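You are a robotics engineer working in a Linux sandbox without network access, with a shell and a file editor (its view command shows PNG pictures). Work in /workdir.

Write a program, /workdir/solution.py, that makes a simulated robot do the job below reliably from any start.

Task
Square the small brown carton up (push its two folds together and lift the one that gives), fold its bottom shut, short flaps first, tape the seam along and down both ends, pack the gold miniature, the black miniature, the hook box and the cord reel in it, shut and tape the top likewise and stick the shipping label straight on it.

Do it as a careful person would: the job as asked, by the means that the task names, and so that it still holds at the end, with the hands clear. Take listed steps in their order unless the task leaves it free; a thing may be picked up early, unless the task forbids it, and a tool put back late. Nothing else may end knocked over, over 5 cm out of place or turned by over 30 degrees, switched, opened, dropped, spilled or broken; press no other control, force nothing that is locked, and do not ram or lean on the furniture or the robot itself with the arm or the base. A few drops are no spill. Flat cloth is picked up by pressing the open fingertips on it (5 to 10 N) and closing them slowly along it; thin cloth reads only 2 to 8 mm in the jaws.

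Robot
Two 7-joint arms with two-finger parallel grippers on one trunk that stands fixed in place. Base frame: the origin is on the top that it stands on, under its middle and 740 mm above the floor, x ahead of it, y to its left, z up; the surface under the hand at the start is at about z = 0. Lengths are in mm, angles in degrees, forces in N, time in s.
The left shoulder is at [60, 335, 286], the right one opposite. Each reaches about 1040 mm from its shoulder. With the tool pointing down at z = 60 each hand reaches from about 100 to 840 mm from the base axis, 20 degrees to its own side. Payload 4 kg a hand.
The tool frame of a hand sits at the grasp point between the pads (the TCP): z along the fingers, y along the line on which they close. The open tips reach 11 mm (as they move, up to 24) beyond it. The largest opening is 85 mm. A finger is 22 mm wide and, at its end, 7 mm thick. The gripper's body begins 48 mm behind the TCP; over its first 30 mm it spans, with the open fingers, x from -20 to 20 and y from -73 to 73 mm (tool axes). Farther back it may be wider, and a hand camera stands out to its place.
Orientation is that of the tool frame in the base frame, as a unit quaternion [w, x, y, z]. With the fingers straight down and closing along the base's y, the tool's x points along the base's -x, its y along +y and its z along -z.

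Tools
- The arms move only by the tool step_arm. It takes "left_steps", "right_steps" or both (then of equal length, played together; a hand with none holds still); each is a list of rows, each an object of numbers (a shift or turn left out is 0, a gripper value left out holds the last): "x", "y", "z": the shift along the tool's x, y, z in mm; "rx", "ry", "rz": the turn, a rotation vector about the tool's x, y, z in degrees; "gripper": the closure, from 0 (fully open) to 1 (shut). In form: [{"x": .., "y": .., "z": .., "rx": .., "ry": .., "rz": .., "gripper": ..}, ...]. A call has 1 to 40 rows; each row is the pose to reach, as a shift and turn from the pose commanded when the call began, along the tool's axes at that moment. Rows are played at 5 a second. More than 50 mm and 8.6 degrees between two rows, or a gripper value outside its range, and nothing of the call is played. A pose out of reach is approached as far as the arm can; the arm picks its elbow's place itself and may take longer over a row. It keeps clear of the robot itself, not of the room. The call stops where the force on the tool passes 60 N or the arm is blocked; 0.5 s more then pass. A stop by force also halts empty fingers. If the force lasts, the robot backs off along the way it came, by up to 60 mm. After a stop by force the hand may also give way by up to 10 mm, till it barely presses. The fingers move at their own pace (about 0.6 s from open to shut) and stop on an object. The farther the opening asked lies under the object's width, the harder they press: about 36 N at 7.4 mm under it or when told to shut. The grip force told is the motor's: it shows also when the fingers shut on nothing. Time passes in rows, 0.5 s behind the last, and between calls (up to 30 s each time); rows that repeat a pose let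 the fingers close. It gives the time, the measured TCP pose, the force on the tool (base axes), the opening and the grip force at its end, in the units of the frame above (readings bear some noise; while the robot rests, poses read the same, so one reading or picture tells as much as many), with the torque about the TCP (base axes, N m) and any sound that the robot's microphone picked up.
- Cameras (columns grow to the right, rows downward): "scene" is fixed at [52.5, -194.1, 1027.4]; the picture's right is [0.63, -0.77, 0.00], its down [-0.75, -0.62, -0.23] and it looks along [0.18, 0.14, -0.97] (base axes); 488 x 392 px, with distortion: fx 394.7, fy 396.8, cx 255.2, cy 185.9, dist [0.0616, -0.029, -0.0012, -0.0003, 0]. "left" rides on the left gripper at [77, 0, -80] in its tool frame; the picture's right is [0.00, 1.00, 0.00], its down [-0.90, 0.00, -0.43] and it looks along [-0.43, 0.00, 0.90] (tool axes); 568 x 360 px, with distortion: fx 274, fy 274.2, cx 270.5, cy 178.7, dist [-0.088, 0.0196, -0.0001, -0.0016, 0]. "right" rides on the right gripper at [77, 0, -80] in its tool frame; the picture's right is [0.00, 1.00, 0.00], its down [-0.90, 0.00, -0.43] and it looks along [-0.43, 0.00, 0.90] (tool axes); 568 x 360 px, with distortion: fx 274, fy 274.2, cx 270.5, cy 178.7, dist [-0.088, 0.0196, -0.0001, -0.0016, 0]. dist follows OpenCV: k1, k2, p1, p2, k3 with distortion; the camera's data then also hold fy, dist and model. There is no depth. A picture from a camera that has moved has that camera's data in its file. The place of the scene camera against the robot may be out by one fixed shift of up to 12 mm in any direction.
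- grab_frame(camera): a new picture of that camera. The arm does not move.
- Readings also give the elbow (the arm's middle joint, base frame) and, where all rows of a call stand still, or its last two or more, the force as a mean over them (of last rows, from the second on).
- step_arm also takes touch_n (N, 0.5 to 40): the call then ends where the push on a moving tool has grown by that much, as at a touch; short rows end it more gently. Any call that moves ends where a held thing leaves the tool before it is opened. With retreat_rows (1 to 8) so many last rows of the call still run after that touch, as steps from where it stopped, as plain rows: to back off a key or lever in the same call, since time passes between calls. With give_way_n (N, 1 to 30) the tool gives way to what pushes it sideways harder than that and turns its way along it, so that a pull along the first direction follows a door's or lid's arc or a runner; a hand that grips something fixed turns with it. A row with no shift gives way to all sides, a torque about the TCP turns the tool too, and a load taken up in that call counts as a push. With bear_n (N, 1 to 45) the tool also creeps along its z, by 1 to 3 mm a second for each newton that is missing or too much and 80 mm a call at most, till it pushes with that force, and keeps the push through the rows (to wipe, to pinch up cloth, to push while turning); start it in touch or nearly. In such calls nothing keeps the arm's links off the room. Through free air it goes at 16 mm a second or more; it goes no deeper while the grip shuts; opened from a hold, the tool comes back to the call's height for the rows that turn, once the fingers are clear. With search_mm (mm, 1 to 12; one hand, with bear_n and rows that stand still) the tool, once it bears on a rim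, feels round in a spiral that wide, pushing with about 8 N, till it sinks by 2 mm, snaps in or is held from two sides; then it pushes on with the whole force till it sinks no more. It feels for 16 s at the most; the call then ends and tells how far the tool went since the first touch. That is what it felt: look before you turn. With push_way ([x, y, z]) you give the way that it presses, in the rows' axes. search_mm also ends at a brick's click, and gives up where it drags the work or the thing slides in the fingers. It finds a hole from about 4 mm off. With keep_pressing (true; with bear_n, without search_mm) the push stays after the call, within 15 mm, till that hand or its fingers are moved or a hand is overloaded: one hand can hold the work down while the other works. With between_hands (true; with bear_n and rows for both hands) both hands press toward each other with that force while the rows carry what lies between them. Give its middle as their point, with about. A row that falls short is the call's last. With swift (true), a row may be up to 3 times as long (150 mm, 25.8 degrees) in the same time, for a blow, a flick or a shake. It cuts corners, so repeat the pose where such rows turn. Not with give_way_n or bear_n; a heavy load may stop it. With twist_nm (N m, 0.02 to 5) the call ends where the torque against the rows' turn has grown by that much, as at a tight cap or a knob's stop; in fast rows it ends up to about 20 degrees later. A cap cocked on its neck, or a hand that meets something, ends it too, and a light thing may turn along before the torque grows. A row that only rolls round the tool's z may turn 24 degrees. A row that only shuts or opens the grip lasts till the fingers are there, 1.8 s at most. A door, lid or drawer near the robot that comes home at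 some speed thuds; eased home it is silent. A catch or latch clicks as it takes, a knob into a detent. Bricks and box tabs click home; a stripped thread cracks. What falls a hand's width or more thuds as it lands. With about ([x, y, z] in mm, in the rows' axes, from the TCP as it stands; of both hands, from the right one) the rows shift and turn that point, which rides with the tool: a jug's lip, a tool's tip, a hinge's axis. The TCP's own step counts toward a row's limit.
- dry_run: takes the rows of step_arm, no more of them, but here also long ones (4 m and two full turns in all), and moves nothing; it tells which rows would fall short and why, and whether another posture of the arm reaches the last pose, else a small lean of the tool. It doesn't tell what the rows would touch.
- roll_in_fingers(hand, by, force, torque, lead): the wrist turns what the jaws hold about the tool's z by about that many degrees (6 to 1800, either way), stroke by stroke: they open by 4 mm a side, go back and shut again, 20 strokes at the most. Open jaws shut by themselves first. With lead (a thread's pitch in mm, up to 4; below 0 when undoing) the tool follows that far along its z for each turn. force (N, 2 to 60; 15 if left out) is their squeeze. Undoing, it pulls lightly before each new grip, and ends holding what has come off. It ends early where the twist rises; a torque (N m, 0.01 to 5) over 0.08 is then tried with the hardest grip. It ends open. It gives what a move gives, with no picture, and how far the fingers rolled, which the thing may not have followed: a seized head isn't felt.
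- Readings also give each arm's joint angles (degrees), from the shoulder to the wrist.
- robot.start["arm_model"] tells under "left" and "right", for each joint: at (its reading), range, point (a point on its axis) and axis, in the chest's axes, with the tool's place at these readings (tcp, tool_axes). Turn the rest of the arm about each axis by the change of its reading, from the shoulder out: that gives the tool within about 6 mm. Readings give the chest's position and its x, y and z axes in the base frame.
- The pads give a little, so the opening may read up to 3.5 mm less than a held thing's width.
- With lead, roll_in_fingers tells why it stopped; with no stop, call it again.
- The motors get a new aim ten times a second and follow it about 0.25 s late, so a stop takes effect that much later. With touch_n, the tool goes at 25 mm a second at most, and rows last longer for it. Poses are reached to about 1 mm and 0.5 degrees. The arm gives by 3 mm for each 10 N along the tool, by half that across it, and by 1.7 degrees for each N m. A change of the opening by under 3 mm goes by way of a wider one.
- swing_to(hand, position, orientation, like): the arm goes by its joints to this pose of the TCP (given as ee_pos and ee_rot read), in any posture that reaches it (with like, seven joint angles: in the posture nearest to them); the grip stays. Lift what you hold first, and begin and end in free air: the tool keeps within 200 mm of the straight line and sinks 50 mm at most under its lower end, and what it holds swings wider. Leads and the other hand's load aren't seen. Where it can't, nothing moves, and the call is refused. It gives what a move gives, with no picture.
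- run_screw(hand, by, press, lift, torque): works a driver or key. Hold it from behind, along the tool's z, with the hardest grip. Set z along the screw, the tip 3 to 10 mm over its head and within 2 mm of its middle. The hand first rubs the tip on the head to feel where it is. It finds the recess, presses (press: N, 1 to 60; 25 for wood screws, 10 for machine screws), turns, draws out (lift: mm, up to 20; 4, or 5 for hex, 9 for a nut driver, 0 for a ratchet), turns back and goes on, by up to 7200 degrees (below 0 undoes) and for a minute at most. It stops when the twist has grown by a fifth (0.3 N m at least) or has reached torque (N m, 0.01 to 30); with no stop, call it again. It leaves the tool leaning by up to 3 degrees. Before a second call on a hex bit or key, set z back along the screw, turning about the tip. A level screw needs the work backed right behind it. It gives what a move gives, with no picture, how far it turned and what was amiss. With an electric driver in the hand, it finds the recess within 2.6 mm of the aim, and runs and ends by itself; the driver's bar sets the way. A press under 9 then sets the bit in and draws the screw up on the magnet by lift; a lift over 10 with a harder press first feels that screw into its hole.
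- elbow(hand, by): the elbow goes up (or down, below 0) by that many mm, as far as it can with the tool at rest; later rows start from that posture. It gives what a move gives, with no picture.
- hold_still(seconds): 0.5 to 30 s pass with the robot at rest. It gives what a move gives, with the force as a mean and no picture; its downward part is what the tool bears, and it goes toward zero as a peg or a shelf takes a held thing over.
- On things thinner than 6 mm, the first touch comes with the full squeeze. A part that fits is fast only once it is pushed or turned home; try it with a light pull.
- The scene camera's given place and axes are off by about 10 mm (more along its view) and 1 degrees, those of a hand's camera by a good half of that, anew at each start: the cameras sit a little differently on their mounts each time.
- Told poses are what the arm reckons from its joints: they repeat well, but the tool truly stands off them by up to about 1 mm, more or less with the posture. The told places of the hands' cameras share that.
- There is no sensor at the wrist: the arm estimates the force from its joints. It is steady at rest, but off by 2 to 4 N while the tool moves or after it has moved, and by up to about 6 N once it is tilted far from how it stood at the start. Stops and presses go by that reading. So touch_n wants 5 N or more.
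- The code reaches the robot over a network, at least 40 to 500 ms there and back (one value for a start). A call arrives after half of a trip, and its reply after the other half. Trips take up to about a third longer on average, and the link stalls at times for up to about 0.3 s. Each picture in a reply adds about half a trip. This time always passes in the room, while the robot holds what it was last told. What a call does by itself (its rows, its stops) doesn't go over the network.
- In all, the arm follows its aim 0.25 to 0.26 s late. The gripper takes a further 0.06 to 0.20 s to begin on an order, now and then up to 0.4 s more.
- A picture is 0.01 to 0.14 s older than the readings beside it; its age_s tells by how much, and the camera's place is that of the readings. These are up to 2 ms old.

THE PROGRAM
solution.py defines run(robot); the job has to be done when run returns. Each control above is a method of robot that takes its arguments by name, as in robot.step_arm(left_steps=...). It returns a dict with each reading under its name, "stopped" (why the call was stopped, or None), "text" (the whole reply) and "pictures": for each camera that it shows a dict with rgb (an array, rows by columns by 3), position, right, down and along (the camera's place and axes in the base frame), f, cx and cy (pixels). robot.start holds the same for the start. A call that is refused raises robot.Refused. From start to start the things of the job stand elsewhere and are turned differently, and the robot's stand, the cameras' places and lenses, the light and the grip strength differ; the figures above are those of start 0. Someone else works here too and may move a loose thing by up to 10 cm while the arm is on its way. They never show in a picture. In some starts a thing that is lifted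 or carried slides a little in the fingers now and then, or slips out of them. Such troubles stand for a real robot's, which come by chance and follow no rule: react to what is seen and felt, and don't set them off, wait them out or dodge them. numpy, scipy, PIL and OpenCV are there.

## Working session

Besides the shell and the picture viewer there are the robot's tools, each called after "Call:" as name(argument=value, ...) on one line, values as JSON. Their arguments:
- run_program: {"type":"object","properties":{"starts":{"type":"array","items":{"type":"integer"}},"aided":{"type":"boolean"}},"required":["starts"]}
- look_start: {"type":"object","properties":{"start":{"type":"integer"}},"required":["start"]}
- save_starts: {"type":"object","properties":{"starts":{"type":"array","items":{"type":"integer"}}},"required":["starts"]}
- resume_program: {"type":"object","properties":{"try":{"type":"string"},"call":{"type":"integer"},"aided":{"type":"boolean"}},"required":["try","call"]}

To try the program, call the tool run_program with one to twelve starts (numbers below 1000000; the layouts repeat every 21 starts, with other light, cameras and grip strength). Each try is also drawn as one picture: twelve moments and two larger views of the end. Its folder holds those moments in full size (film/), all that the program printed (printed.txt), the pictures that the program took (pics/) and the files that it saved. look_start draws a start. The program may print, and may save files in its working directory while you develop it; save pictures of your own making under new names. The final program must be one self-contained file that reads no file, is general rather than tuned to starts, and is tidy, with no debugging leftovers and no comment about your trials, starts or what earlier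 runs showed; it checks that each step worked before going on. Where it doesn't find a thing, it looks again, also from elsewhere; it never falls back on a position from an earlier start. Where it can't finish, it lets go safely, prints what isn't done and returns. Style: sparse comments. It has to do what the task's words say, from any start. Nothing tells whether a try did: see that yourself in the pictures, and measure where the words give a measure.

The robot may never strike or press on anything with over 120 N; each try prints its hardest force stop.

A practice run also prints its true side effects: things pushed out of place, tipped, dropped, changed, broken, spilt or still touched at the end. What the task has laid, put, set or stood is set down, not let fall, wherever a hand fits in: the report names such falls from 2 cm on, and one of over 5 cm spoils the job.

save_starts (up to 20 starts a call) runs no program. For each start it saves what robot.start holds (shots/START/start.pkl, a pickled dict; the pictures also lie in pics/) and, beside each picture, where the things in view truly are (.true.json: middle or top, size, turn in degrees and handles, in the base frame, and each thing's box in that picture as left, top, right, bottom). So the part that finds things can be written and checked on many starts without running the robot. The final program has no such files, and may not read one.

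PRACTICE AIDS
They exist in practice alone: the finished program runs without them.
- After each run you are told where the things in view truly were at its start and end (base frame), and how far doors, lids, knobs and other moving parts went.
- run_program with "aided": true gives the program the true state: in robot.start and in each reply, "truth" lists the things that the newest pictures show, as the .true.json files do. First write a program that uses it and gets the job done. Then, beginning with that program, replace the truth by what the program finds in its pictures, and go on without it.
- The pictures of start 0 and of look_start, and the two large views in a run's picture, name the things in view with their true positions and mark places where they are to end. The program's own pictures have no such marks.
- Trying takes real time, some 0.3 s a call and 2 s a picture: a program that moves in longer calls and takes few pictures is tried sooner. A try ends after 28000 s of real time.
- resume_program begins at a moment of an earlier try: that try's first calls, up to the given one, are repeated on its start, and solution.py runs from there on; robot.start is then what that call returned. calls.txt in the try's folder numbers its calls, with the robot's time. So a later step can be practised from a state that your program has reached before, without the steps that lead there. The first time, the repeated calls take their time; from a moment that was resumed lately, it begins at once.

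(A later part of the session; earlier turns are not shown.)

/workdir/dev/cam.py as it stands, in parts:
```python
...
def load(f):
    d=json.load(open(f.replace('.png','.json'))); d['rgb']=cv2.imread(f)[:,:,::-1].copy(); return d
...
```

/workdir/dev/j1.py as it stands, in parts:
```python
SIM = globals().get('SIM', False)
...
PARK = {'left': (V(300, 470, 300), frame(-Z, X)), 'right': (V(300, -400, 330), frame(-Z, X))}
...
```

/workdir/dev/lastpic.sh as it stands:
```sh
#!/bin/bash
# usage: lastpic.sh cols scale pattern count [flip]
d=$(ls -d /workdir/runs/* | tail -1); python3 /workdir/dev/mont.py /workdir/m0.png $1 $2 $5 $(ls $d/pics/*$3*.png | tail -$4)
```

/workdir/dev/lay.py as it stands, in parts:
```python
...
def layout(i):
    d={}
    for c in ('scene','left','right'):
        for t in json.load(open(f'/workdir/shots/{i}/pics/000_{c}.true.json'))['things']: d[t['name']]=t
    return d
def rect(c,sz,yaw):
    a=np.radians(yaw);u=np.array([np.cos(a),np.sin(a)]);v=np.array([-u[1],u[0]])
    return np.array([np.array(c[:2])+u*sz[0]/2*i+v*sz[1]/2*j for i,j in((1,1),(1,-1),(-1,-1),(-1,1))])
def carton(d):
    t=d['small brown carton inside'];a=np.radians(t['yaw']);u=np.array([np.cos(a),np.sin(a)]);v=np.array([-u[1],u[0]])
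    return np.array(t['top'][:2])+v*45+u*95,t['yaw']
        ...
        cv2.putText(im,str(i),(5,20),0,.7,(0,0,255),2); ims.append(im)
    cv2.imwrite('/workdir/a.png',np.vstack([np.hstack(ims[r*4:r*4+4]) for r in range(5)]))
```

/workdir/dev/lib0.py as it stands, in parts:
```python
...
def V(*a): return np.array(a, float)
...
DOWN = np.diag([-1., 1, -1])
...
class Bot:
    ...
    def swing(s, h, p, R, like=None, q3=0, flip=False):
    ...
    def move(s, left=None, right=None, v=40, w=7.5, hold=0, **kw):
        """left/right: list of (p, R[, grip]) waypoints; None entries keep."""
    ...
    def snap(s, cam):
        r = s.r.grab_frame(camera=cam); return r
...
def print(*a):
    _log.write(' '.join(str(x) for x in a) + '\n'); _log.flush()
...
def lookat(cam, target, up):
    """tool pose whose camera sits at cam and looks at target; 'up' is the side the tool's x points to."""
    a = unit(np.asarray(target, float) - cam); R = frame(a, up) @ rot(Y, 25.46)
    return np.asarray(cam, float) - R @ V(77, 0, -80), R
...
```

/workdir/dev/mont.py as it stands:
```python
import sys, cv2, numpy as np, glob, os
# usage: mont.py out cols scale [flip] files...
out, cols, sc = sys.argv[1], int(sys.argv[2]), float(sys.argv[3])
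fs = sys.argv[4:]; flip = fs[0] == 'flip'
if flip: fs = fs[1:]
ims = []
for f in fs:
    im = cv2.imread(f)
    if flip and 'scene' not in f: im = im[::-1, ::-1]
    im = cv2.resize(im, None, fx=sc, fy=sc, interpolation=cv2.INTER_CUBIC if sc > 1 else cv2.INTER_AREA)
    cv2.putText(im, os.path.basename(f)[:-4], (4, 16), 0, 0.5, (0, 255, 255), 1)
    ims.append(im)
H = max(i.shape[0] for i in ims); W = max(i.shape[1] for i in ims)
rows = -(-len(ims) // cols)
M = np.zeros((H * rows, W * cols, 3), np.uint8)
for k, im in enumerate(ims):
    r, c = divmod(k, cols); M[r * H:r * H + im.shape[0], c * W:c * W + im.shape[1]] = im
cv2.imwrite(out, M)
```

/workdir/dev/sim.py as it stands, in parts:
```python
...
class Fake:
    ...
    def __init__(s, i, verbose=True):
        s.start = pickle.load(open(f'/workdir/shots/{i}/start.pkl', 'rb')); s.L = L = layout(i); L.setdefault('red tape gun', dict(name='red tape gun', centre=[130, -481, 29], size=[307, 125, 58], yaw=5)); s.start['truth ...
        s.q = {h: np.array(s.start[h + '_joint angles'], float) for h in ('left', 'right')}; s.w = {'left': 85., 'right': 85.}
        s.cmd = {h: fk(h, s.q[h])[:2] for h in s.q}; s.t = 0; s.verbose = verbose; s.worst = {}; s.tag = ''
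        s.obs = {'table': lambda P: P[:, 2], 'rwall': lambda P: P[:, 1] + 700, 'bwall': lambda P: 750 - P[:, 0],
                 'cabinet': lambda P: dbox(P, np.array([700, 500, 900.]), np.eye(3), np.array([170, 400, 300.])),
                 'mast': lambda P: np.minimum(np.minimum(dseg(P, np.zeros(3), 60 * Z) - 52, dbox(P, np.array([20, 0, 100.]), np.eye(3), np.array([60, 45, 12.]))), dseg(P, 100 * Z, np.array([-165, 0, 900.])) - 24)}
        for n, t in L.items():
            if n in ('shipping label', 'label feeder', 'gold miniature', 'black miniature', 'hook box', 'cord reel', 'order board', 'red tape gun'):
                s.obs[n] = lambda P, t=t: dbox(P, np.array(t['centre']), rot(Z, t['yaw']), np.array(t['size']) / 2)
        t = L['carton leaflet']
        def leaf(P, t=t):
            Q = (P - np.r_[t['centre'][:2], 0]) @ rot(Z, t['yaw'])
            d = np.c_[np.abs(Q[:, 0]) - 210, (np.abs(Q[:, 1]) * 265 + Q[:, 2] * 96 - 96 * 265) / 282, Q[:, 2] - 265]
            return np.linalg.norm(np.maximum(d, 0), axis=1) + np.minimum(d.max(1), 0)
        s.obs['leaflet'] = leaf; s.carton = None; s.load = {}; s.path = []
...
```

Call:
resume_program(try="041_start8", call=267, aided=false)

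```text
start 8: the program ran to its end; ended at 714 s after 3 calls; force stops 0; side effects: none; picture: runs/043_start8/film.png
truly, at the start (base frame, mm): gold miniature middle [143.0, 219.0, 51.0], turned 89.0 degrees; small brown carton inside top [70.0, -71.0, 99.0], turned -90.0 degrees; black miniature middle [208.0, 217.0, 51.0], turned 89.0 degrees; hook box middle [356.0, 213.0, 24.0], turned 89.0 degrees; cord reel middle [277.0, 215.0, 30.0], turned 89.0 degrees; shipping label middle [339.0, -346.0, 75.0], turned -90.0 degrees; carton leaflet middle [540.0, -166.0, 133.0], turned -90.0 degrees; label feeder middle [365.0, -346.0, 38.0], turned -90.0 degrees; small brown carton front top flap middle [214.0, -71.0, 2.0], turned to 0.0 degrees (shut 90.0, open 0.0); small brown carton left top flap middle [210.0, -56.0, 9.0], turned to 0.0 degrees (shut 90.0, open 0.0); small brown carton back top flap middle [214.0, -261.0, 12.0], turned to 0.0 degrees (shut 90.0, open 0.0); order board middle [253.0, 216.0, 6.0], turned 89.0 degrees; blue team shirt middle [654.0, 221.0, 31.0], its own corners (two of the hem, then the upper outer ends) [[686.0, 232.0, 9.0], [660.0, 239.0, 1.0], [596.0, 307.0, 1.0], [681.0, 121.0, 2.0]], the middle of its top edge [610.0, 204.0, 2.0], 21% lying open; small brown carton left wall middle [115.0, -56.0, 9.0], turned to 2.0 degrees (shut 90.0, open 0.0); small brown carton back wall middle [115.0, -261.0, 12.0], turned to 178.0 degrees (shut 90.0, open 0.0)
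truly, at the end (base frame, mm): small brown carton middle [148.0, -99.0, 52.0], turned 90.0 degrees; gold miniature middle [264.0, -144.0, 47.0], turned -90.0 degrees; black miniature middle [223.0, -143.0, 47.0], turned -90.0 degrees; shipping label middle [339.0, -346.0, 75.0], turned -90.0 degrees; small brown carton right top flap middle [246.0, -34.0, 100.0], turned to 88.6 degrees (shut 90.0, open 0.0); small brown carton right wall middle [246.0, 14.0, 52.0], turned to 88.9 degrees (shut 90.0, open 0.0); small brown carton back top flap middle [303.0, -97.0, 132.0], turned to 52.6 degrees (shut 90.0, open 0.0); small brown carton front top flap middle [186.0, -99.0, 132.0], turned to 52.6 degrees (shut 90.0, open 0.0); label feeder middle [365.0, -346.0, 38.0], turned -90.0 degrees; small brown carton back wall middle [341.0, -97.0, 52.0], turned to 91.1 degrees (shut 90.0, open 0.0); order board middle [253.0, 216.0, 6.0], turned 89.0 degrees; small brown carton left top flap middle [243.0, -162.0, 100.0], turned to 88.6 degrees (shut 90.0, open 0.0); small brown carton back bottom flap middle [293.0, -97.0, 2.0], turned to 90.0 degrees (shut 90.0, open 0.0); red tape gun middle [130.0, -481.0, 29.0], turned 5.0 degrees; small brown carton left wall middle [244.0, -210.0, 52.0], turned to 88.9 degrees (shut 90.0, open 0.0); carton leaflet middle [540.0, -166.0, 133.0], turned -90.0 degrees
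truly, parts that move: small brown carton front top flap turns from 90 (shut) to 0 (open) degrees: 0 at the start, 0 to 52.6 on the way, 52.6 at the end; small brown carton left top flap turns from 90 (shut) to 0 (open) degrees: 0 at the start, 0 to 88.6 on the way, 88.6 at the end; small brown carton back top flap turns from 90 (shut) to 0 (open) degrees: 0 at the start, 0 to 52.6 on the way, 52.6 at the end; small brown carton left wall turns from 90 (shut) to 0 (open) degrees: 2 at the start, 2 to 88.9 on the way, 88.9 at the end; small brown carton back wall turns from 90 (shut) to 0 (open) degrees: 178 at the start, 91.1 to 178 on the way, 91.1 at the end; small brown carton right top flap turns from 90 (shut) to 0 (open) degrees: 88.6 at the start, 88.6 to 88.6 on the way, 88.6 at the end; small brown carton left bottom flap turns from 90 (shut) to 0 (open) degrees: 89.8 at the start, 89.8 to 89.8 on the way, 89.8 at the end; small brown carton right wall turns from 90 (shut) to 0 (open) degrees: 88.9 at the start, 88.9 to 88.9 on the way, 88.9 at the end
```

```bash
cd /workdir; bash dev/lastpic.sh 1 1.3 left 1 flip
```

```text
(no output)
```

View /workdir/m0.png

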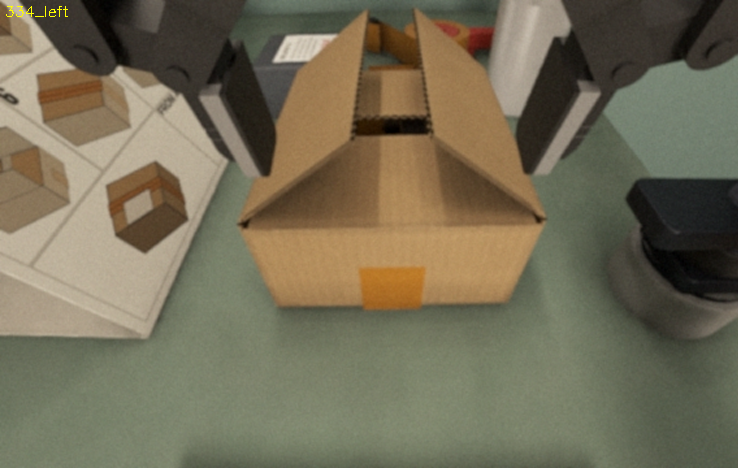

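```bash
cd /workdir; ls runs/02[4-9]*/pics runs/03[0-3]*/pics | grep -v json | tr '\n' ' '; python3 dev/mont.py m0.png 2 1 runs/029_start8/pics/157_right.png $(ls runs/02[45]*/pics/*right.png | tail -3)
```

```text
runs/024_start8/pics: 088_left.png 101_scene.png 102_left.png 103_right.png  runs/025_start8/pics: 111_scene.png 112_right.png 114_scene.png  runs/026_start8/pics: 115_scene.png 121_scene.png 122_right.png  runs/027_start8/pics: 124_right.png 132_scene.png 139_scene.png  runs/028_start8/pics: 142_scene.png 145_left.png 147_scene.png  runs/029_start8/pics: 146_left.png 157_right.png  runs/030_start8/pics: 125_right.png 148_left.png  runs/031_start8/pics: 144_scene.png 147_left.png  runs/032_start8/pics: 150_left.png  runs/033_start8/pics: 155_left.png 
```

View /workdir/m0.png

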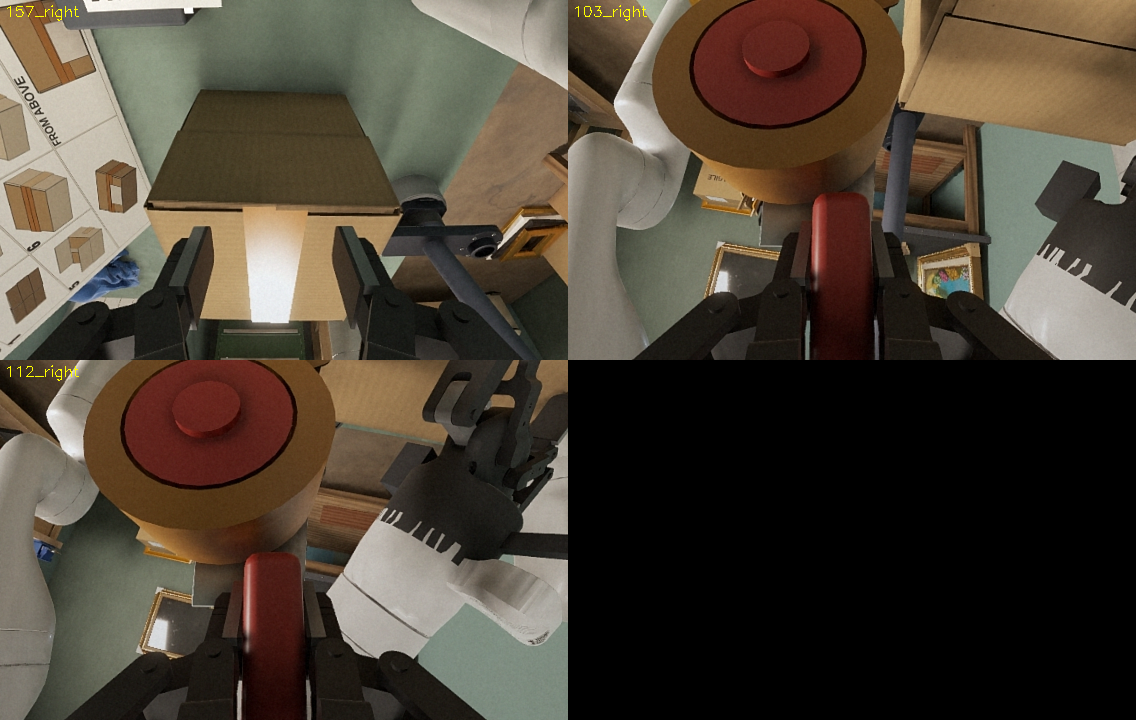

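```bash
cd /workdir; python3 -c "import cv2; print(cv2.__version__, hasattr(cv2,'SIFT_create'))"; python3 - <<'EOF'
import cv2,numpy as np
ims=[]
for i in range(20):
    im=cv2.resize(cv2.imread(f'/workdir/shots/{i}/pics/000_scene.png'),(300,241),interpolation=cv2.INTER_AREA); cv2.putText(im,str(i),(4,18),0,.6,(0,255,255),2); ims.append(im)
cv2.imwrite('/workdir/m0.png',np.vstack([np.hstack(ims[r*5:r*5+5]) for r in range(4)]))
EOF
```

```text
4.12.0 True
```

View /workdir/m0.png

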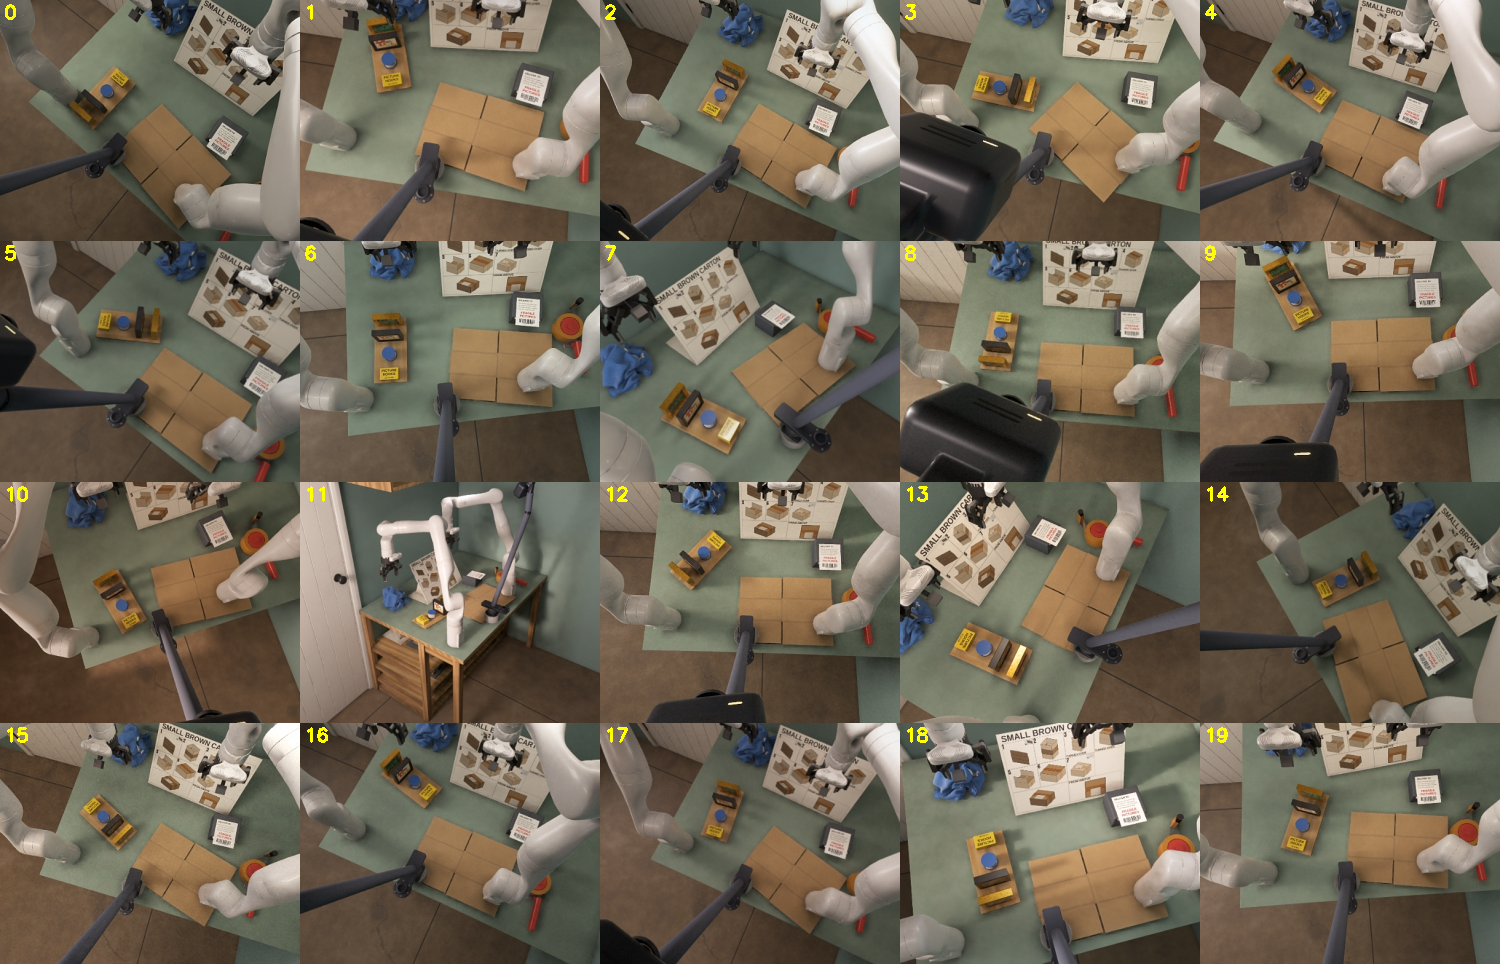

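```bash
cd /workdir; cat > dev/map2.py <<'EOF'
import sys; sys.path.insert(0,'/workdir/dev')
from lay import *
ims=[]
for i in range(20):
    d=layout(i); im=np.full((250,380,3),255,np.uint8)
    P=lambda p:np.round(np.c_[(400-np.atleast_2d(p)[:,1])*.38,(560-np.atleast_2d(p)[:,0])*.38]).astype(np.int32)
    for n in ('order board','carton leaflet','label feeder','gold miniature','black miniature','red tape gun','shipping label'):
        if n in d: cv2.polylines(im,[P(rect(d[n]['centre'],d[n]['size'],d[n]['yaw']))],True,(0,0,0))
    c,y=carton(d); cv2.polylines(im,[P(rect(c,(410,291),y))],True,(0,100,200),2)
    u=np.array([np.sin(np.radians(27)),np.cos(np.radians(27))]);c1=np.array([102,-345])+205*u
    cv2.polylines(im,[P(rect(c1,(410,291),-117))],True,(0,160,0),1)
    cv2.polylines(im,[P(rect((240,-100),(197,228),0))],True,(200,0,200),1)
    for p in ((0,0),(60,330),(60,-330)): cv2.circle(im,tuple(P(p)[0].tolist()),19,(200,0,0),1)
    cv2.putText(im,str(i),(5,20),0,.7,(0,0,255),2); ims.append(im)
    g=d.get('red tape gun',{}); f=d['label feeder']; b=d['order board']; l=d['carton leaflet']
    print(i,'carton',c.round(),y,'feeder',f['centre'][:2],f['yaw'],'board',b['centre'][:2],b['yaw'],'leaf',l['centre'][:2],l['yaw'],'gun',g.get('centre'),g.get('yaw'))
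cv2.imwrite('/workdir/a.png',np.vstack([np.hstack(ims[r*4:r*4+4]) for r in range(5)]))
EOF
python3 dev/map2.py | sed 's/\.0//g'
```

```text
0 carton [ 119. -198.] -98 feeder [338, -310] -86 board [154, 194] 89 leaf [583, -138] -88 gun None None
1 carton [ 149. -158.] -99 feeder [349, -320] -99 board [391, 228] -71 leaf [578, -120] -85 gun None None
2 carton [ 136. -187.] -100 feeder [349, -307] -92 board [299, 165] -95 leaf [559, -202] -97 gun None None
3 carton [ 116. -171.] -121 feeder [349, -328] -88 board [232, 212] -180 leaf [575, -177] -82 gun None None
4 carton [ 152. -194.] -93 feeder [365, -308] -91 board [304, 183] -14 leaf [583, -163] -87 gun None None
5 carton [ 115. -166.] -90 feeder [365, -346] -90 board [251, 212] -150 leaf [540, -166] -90 gun None None
6 carton [ 129. -231.] -101 feeder [342, -360] -102 board [246, 205] -93 leaf [538, -243] -94 gun None None
7 carton [ 152. -210.] -101 feeder [364, -344] -92 board [266, 164] -75 leaf [564, -176] -87 gun None None
8 carton [ 115. -166.] -90 feeder [365, -346] -90 board [253, 216] 89 leaf [540, -166] -90 gun None None
9 carton [ 115. -166.] -90 feeder [365, -346] -90 board [371, 190] -63 leaf [540, -166] -90 gun None NoneTraceback (most recent call last):
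  File "/workdir/dev/map2.py", line 15, in <module>
    g=d.get('red tape gun',{}); f=d['label feeder']; b=d['order board']; l=d['carton leaflet']
                                                       ~^^^^^^^^^^^^^^^
KeyError: 'order board'
```

View /workdir/a.png

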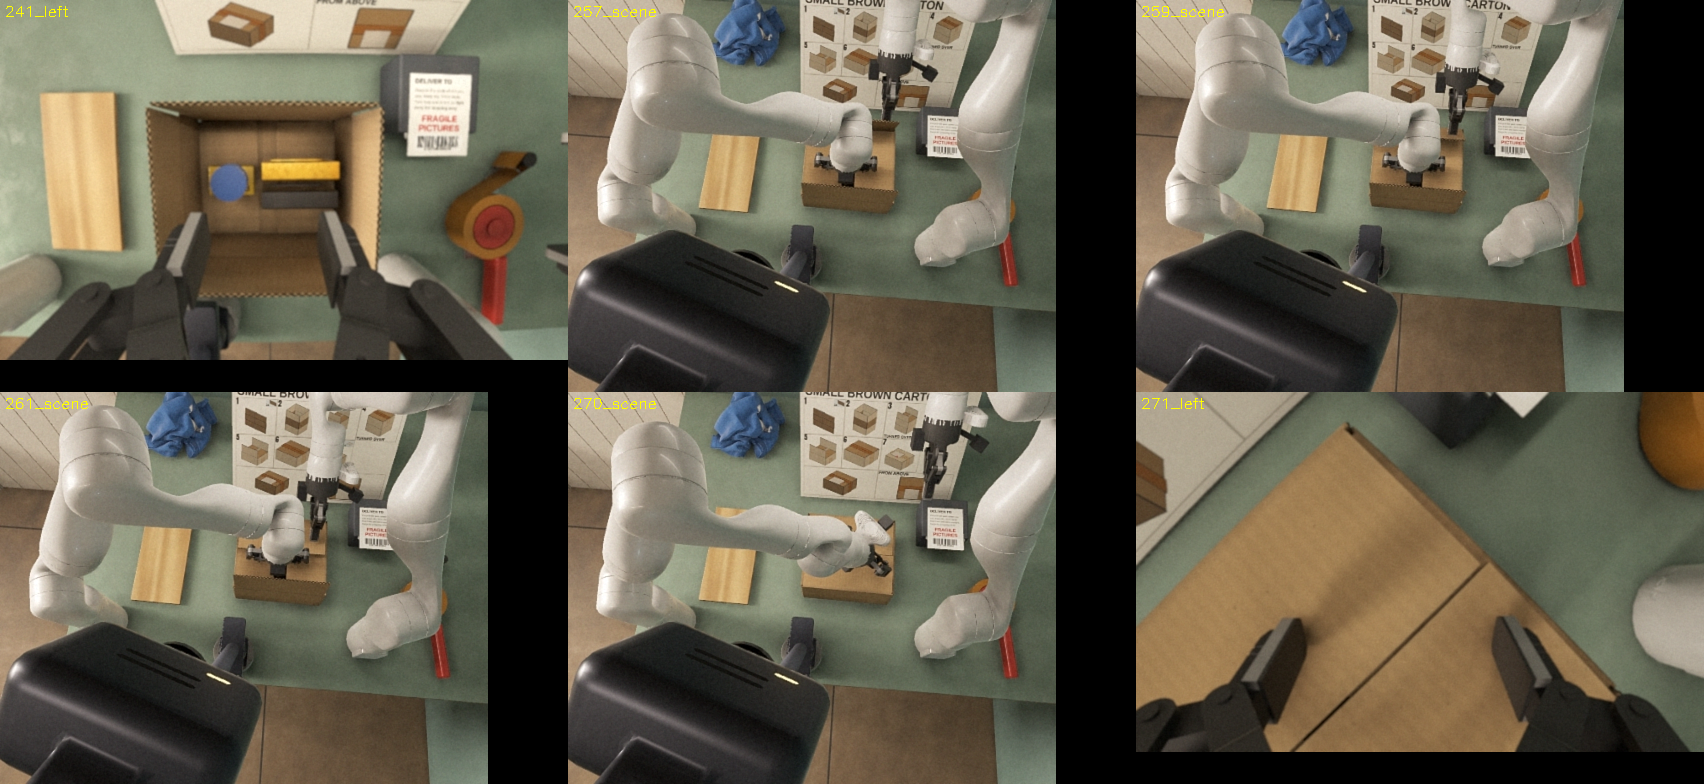

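```bash
cd /workdir; sed -i "s/b=d\['order board'\]/b=d.get('order board',d['cord reel'])/" dev/map2.py; python3 dev/map2.py | sed 's/\.0//g; s/gun None None//' | tail -10
```

```text
10 carton [ 116. -224.] -94 feeder [347, -363] -83 board [148, 142] -77 leaf [568, -243] -90 gun [200, -533, 29] 1
11 carton [ 146. -126.] -96 feeder [355, -323] -84 board [320, 195] 172 leaf [536, -96] -90 
12 carton [ 115. -166.] -90 feeder [365, -346] -90 board [335, 215] 51 leaf [540, -166] -90 
13 carton [ 115. -166.] -90 feeder [365, -346] -90 board [301, 172] 94 leaf [540, -166] -90 
14 carton [ 135. -141.] -104 feeder [346, -267] -93 board [219, 187] -95 leaf [570, -52] -90 
15 carton [ 121. -190.] -107 feeder [355, -326] -88 board [253, 208] 152 leaf [563, -140] -99 
16 carton [ 115. -166.] -90 feeder [365, -346] -90 board [370, 206] -15 leaf [540, -166] -90 
17 carton [ 119. -190.] -104 feeder [350, -315] -84 board [267, 223] -83 leaf [558, -111] -93 
18 carton [ 115. -166.] -90 feeder [365, -346] -90 board [260, 161] 93 leaf [540, -166] -90 
19 carton [ 121. -214.] -98 feeder [365, -346] -90 board [264, 162] -110 leaf [579, -137] -83 
```

View /workdir/a.png

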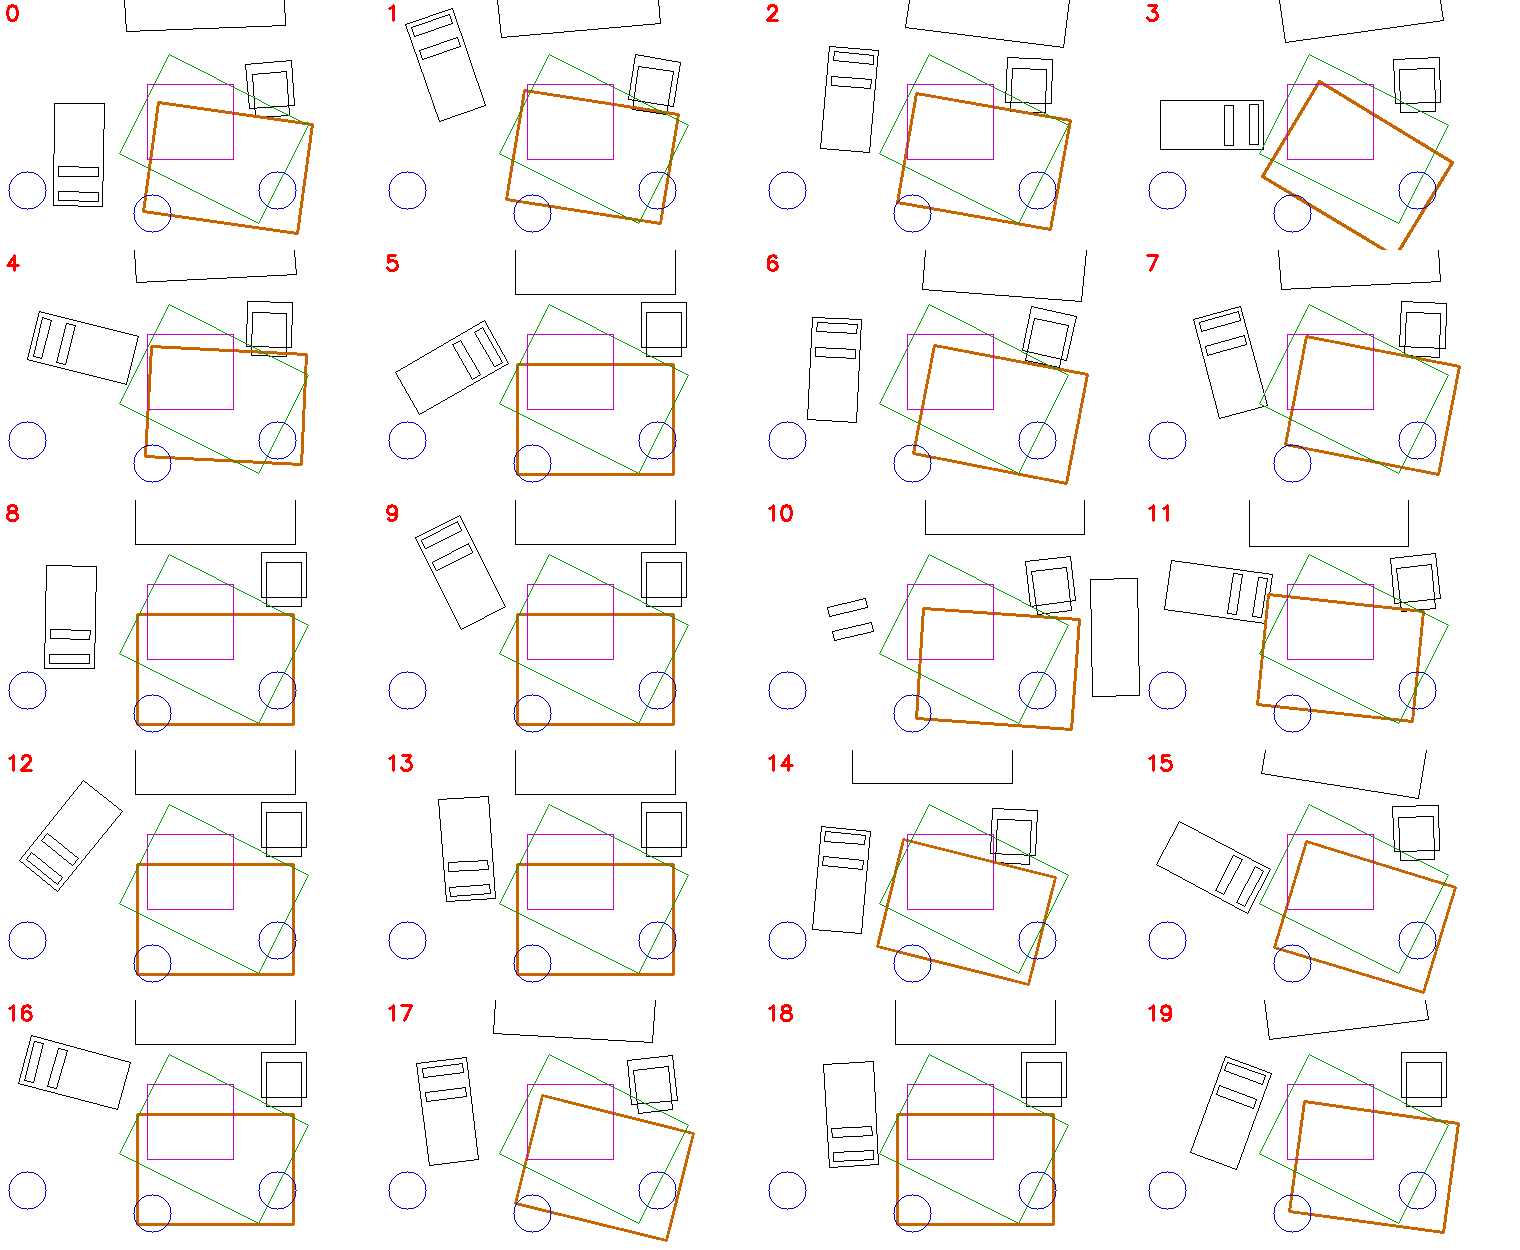

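```bash
cd /workdir; cat dev/lib0.py dev/j1.py > solution.py; cat >> solution.py <<'EOF'
def job(robot, b):
    T = {}
    def see(h, cam, at, up):
        b.swing(h, *lookat(V(*cam), V(*at), V(*up))); r = b.snap(h)
        T.update({t['name']: t for t in r['truth']})
    see('left', (300, 170, 430), (370, 170, 0), (-1, 0, 0))
    see('left', (330, 290, 400), (330, 130, 0), (0, 1, 0))
    see('left', (330, 130, 430), (330, 190, 0), (0.3, 1, 0))
    see('left', (400, 170, 400), (220, 170, 0), (1, 0, 0))
    see('left', (260, 170, 400), (230, 170, 0), (1, 0, 0))
    b.swing('left', *PARK['left'])
    see('right', (280, -230, 430), (330, -230, 0), (-1, 0, 0))
    see('right', (300, -340, 400), (300, -170, 0), (0, -1, 0))
    see('right', (280, -100, 430), (280, -150, 0), (0.3, -1, 0))
    see('right', (330, -150, 430), (180, -170, 0), (1, 0, 0))
    see('right', (330, -470, 380), (230, -470, 0), (1, 0, 0))
    if not SIM: json.dump(T, open('truth.json', 'w'))
EOF
python3 dev/sim.py solution.py 8 | cut -c1-150;  python3 dev/sim.py solution.py $(seq 0 19) | cut -c1-150
```

```text
   2.1  swing l[23,14,0,88,-6,93,158]
  16.8  swing l[26,0,0,106,3,76,-117]
  19.5  swing l[60,20,0,89,22,96,-135]
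  25.6  swing l[32,0,0,105,1,74,-32]
  29.1  swing l[74,-18,0,127,22,67,-82]
  32.0  swing l[39,-13,0,121,15,69,-44]
  34.9  swing l[4,-8,0,116,7,70,-7]
  37.7  swing l[-31,-3,0,111,0,72,31]
  40.6  swing r[15,10,0,94,-5,94,165]
  55.3  swing r[17,-7,0,111,2,77,-108]
  58.8  swing r[67,20,0,88,18,98,-142]
  64.4  swing r[48,-8,0,107,7,78,-49]
  67.8  swing r[3,-10,0,115,-1,70,-1]
  71.2  swing r[-43,-12,0,122,-8,63,46]
0 72s
1 71s
2 74s :l.wrist/cabinet=-17
3 71s :arms wrist/wrist=1
4 72s
5 72s
6 75s
7 77s
8 71s
9 70s :arms wrist/bump=-8
10 77s
11 87s :l.wrist/cabinet=-44
12 71s
13 73s
14 71s
15 75s
16 71s
17 74s :l.wrist/cabinet=-20
18 74s
19 74s
```

```bash
cd /workdir; python3 - <<'EOF'
import pickle,numpy as np
for i in range(20):
    s=pickle.load(open(f'shots/{i}/start.pkl','rb'))
    print(i,np.round(s['left_ee_pos']).astype(int),np.round(s['left_ee_rot'],1),int(s['left_joint angles'][6]),np.round(s['right_ee_pos']).astype(int),np.round(s['right_ee_rot'],1),int(s['right_joint angles'][6]))
print(s.keys()); print({k:(v if k!='rgb' else v.shape) for k,v in s['pictures']['left'].items()})
EOF
```

```text
0 [436 144 294] [0. 0. 1. 0.] 142 [ 415 -198  392] [0. 0. 1. 0.] 149
1 [333 175 373] [ 0. -0.  1.  0.] 150 [ 437 -143  288] [ 0. -0.  1.  0.] 140
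2 [497 221 300] [-0. -0.  1.  0.] 145 [ 427 -170  299] [ 0. -0.  1.  0.] 142
3 [395 236 352] [0. 0. 1. 0.] 160 [ 359 -112  362] [ 0. -0.  1. -0.] 139
4 [438 141 285] [0. 0. 1. 0.] 143 [ 417 -195  322] [0. 0. 1. 0.] 146
5 [422 183 300] [ 0. -0.  1.  0.] 147 [ 436 -146  316] [-0.  0.  1.  0.] 140
6 [447 106 319] [0. 0. 1. 0.] 141 [ 402 -224  370] [ 0.  0.  1. -0.] 133
7 [429 166 369] [0. 0. 1. 0.] 137 [ 460 -290  358] [0. 0. 1. 0.] 142
8 [409 210 359] [-0. -0.  1.  0.] 157 [ 436 -145  296] [0. 0. 1. 0.] 141
9 [339 162 389] [0. 0. 1. 0.] 148 [ 354 -125  389] [ 0. -0.  1.  0.] 142
10 [456  57 368] [0. 0. 1. 0.] 142 [ 371 -271  333] [0. 0. 1. 0.] 130
11 [540 332 285] [ 0. -0.  1. -0.] -157 [ 444 -121  325] [ 0. -0.  1.  0.] 139
12 [420 186 365] [-0.  0.  1.  0.] 152 [ 448 -101  323] [0. 0. 1. 0.] 142
13 [432 156 333] [-0.  0.  1.  0.] 140 [ 433 -155  335] [0. 0. 1. 0.] 142
14 [400 226 358] [0. 0. 1. 0.] 158 [ 442 -126  343] [0. 0. 1. 0.] 143
15 [425 175 296] [-0. -0.  1. -0.] 145 [ 412 -204  361] [0. 0. 1. 0.] 139
16 [324 191 387] [-0. -0.  1.  0.] 151 [ 435 -149  297] [0. 0. 1. 0.] 142
17 [500 214 287] [ 0. -0.  1.  0.] 145 [ 434 -149  290] [-0. -0.  1.  0.] 142
18 [438 139 331] [0. 0. 1. 0.] 140 [ 408 -212  394] [ 0. -0.  1.  0.] 151
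19 [362 100 376] [ 0. -0.  1.  0.] 139 [ 401 -225  360] [0. 0. 1. 0.] 142
dict_keys(['stopped', 'text', 'time', 'left_ee_pos', 'left_ee_rot', 'left_force', 'left_torque', 'left_grip_width', 'left_grip_force', 'left_joint angles', 'left_elbow', 'right_ee_pos', 'right_ee_rot', 'right_force', 'right_torque', 'right_grip_width', 'right_grip_force', 'right_joint angles', 'right_elbow', 'chest position', 'chest axes', 'pictures', 'arm_model'])
{'position': array([285.6,  99.5, 456.5]), 'right': array([-2.2e-03,  1.0e+00, -3.0e-04]), 'down': array([0.903 , 0.0021, 0.4297]), 'along': array([ 4.297e-01,  6.000e-04, -9.030e-01]), 'f': 274.0, 'cx': 270.5, 'cy': 178.7, 'fy': 274.2, 'dist': array([-0.088 ,  0.0196, -0.0001, -0.0016,  0.    ]), 'model': 'radial', 'age_s': 0.048, 'rgb': (360, 568, 3)}
```

```bash
cd /workdir; sed -i "s/np.array(\[700, 500, 900.\]), np.eye(3), np.array(\[170, 400, 300.\])/np.array([750, 500, 900.]), np.eye(3), np.array([160, 400, 300.])/" dev/sim.py; cat dev/lib0.py dev/j1.py > solution.py; cat >> solution.py <<'EOF'
def job(robot, b):
    T = {}
    def snap(h): T.update({t['name']: t for t in b.snap(h)['truth']})
    def see(h, cam, at, up):
        b.swing(h, *lookat(V(*cam), V(*at), V(*up))); snap(h)
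    b.move(left=(V(380, 200, 350), DOWN), right=(V(350, -280, 350), DOWN), hold=1); snap('left'); snap('right')
    see('left', (330, 100, 420), (330, 170, 0), (-0.3, -1, 0))
    see('left', (330, 200, 430), (330, 120, 0), (0.3, -1, 0))
    see('left', (400, 150, 400), (220, 170, 0), (1, 0, 0))
    see('left', (260, 190, 400), (260, 170, 0), (1, 0, 0))
    b.swing('left', *PARK['left'])
    see('right', (300, -100, 420), (300, -220, 0), (-0.3, 1, 0))
    see('right', (280, -300, 430), (300, -230, 0), (0.3, 1, 0))
    see('right', (330, -130, 430), (180, -170, 0), (1, 0, 0))
    see('right', (330, -470, 380), (230, -470, 0), (1, 0, 0))
    if not SIM: json.dump(T, open('truth.json', 'w'))
EOF
python3 dev/sim.py solution.py 8 | cut -c1-150;  python3 dev/sim.py solution.py $(seq 0 19) | cut -c1-150 | grep =
```

```text
   1.9   l[3,6,-22,93,2,82,156] r[-24,-2,-32,100,-1,82,172] r.q7=20
   6.0  swing l[17,4,0,102,-17,77,93]
   8.6  swing l[-16,-8,0,122,-38,72,102]
  13.1  swing l[10,-3,0,112,-17,74,32]
  17.6  swing l[36,2,0,102,3,76,-37]
  21.1  swing l[76,-23,0,131,27,65,-87]
  24.0  swing l[40,-16,0,124,18,67,-48]
  27.0  swing l[5,-10,0,118,9,70,-9]
  29.9  swing l[-31,-3,0,111,0,72,31]
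  35.3  swing r[23,1,0,102,-11,80,86] r.q7=20
  37.9  swing r[-11,-3,0,112,-21,82,106]
  40.6  swing r[-44,-8,0,122,-31,85,125]
  46.1  swing r[4,-6,0,114,-11,82,36]
  51.5  swing r[52,-4,0,105,8,80,-54]
  55.0  swing r[5,-8,0,113,0,71,-4]
  58.5  swing r[-43,-12,0,122,-8,63,46]
11 71s :l.q7=-2
```

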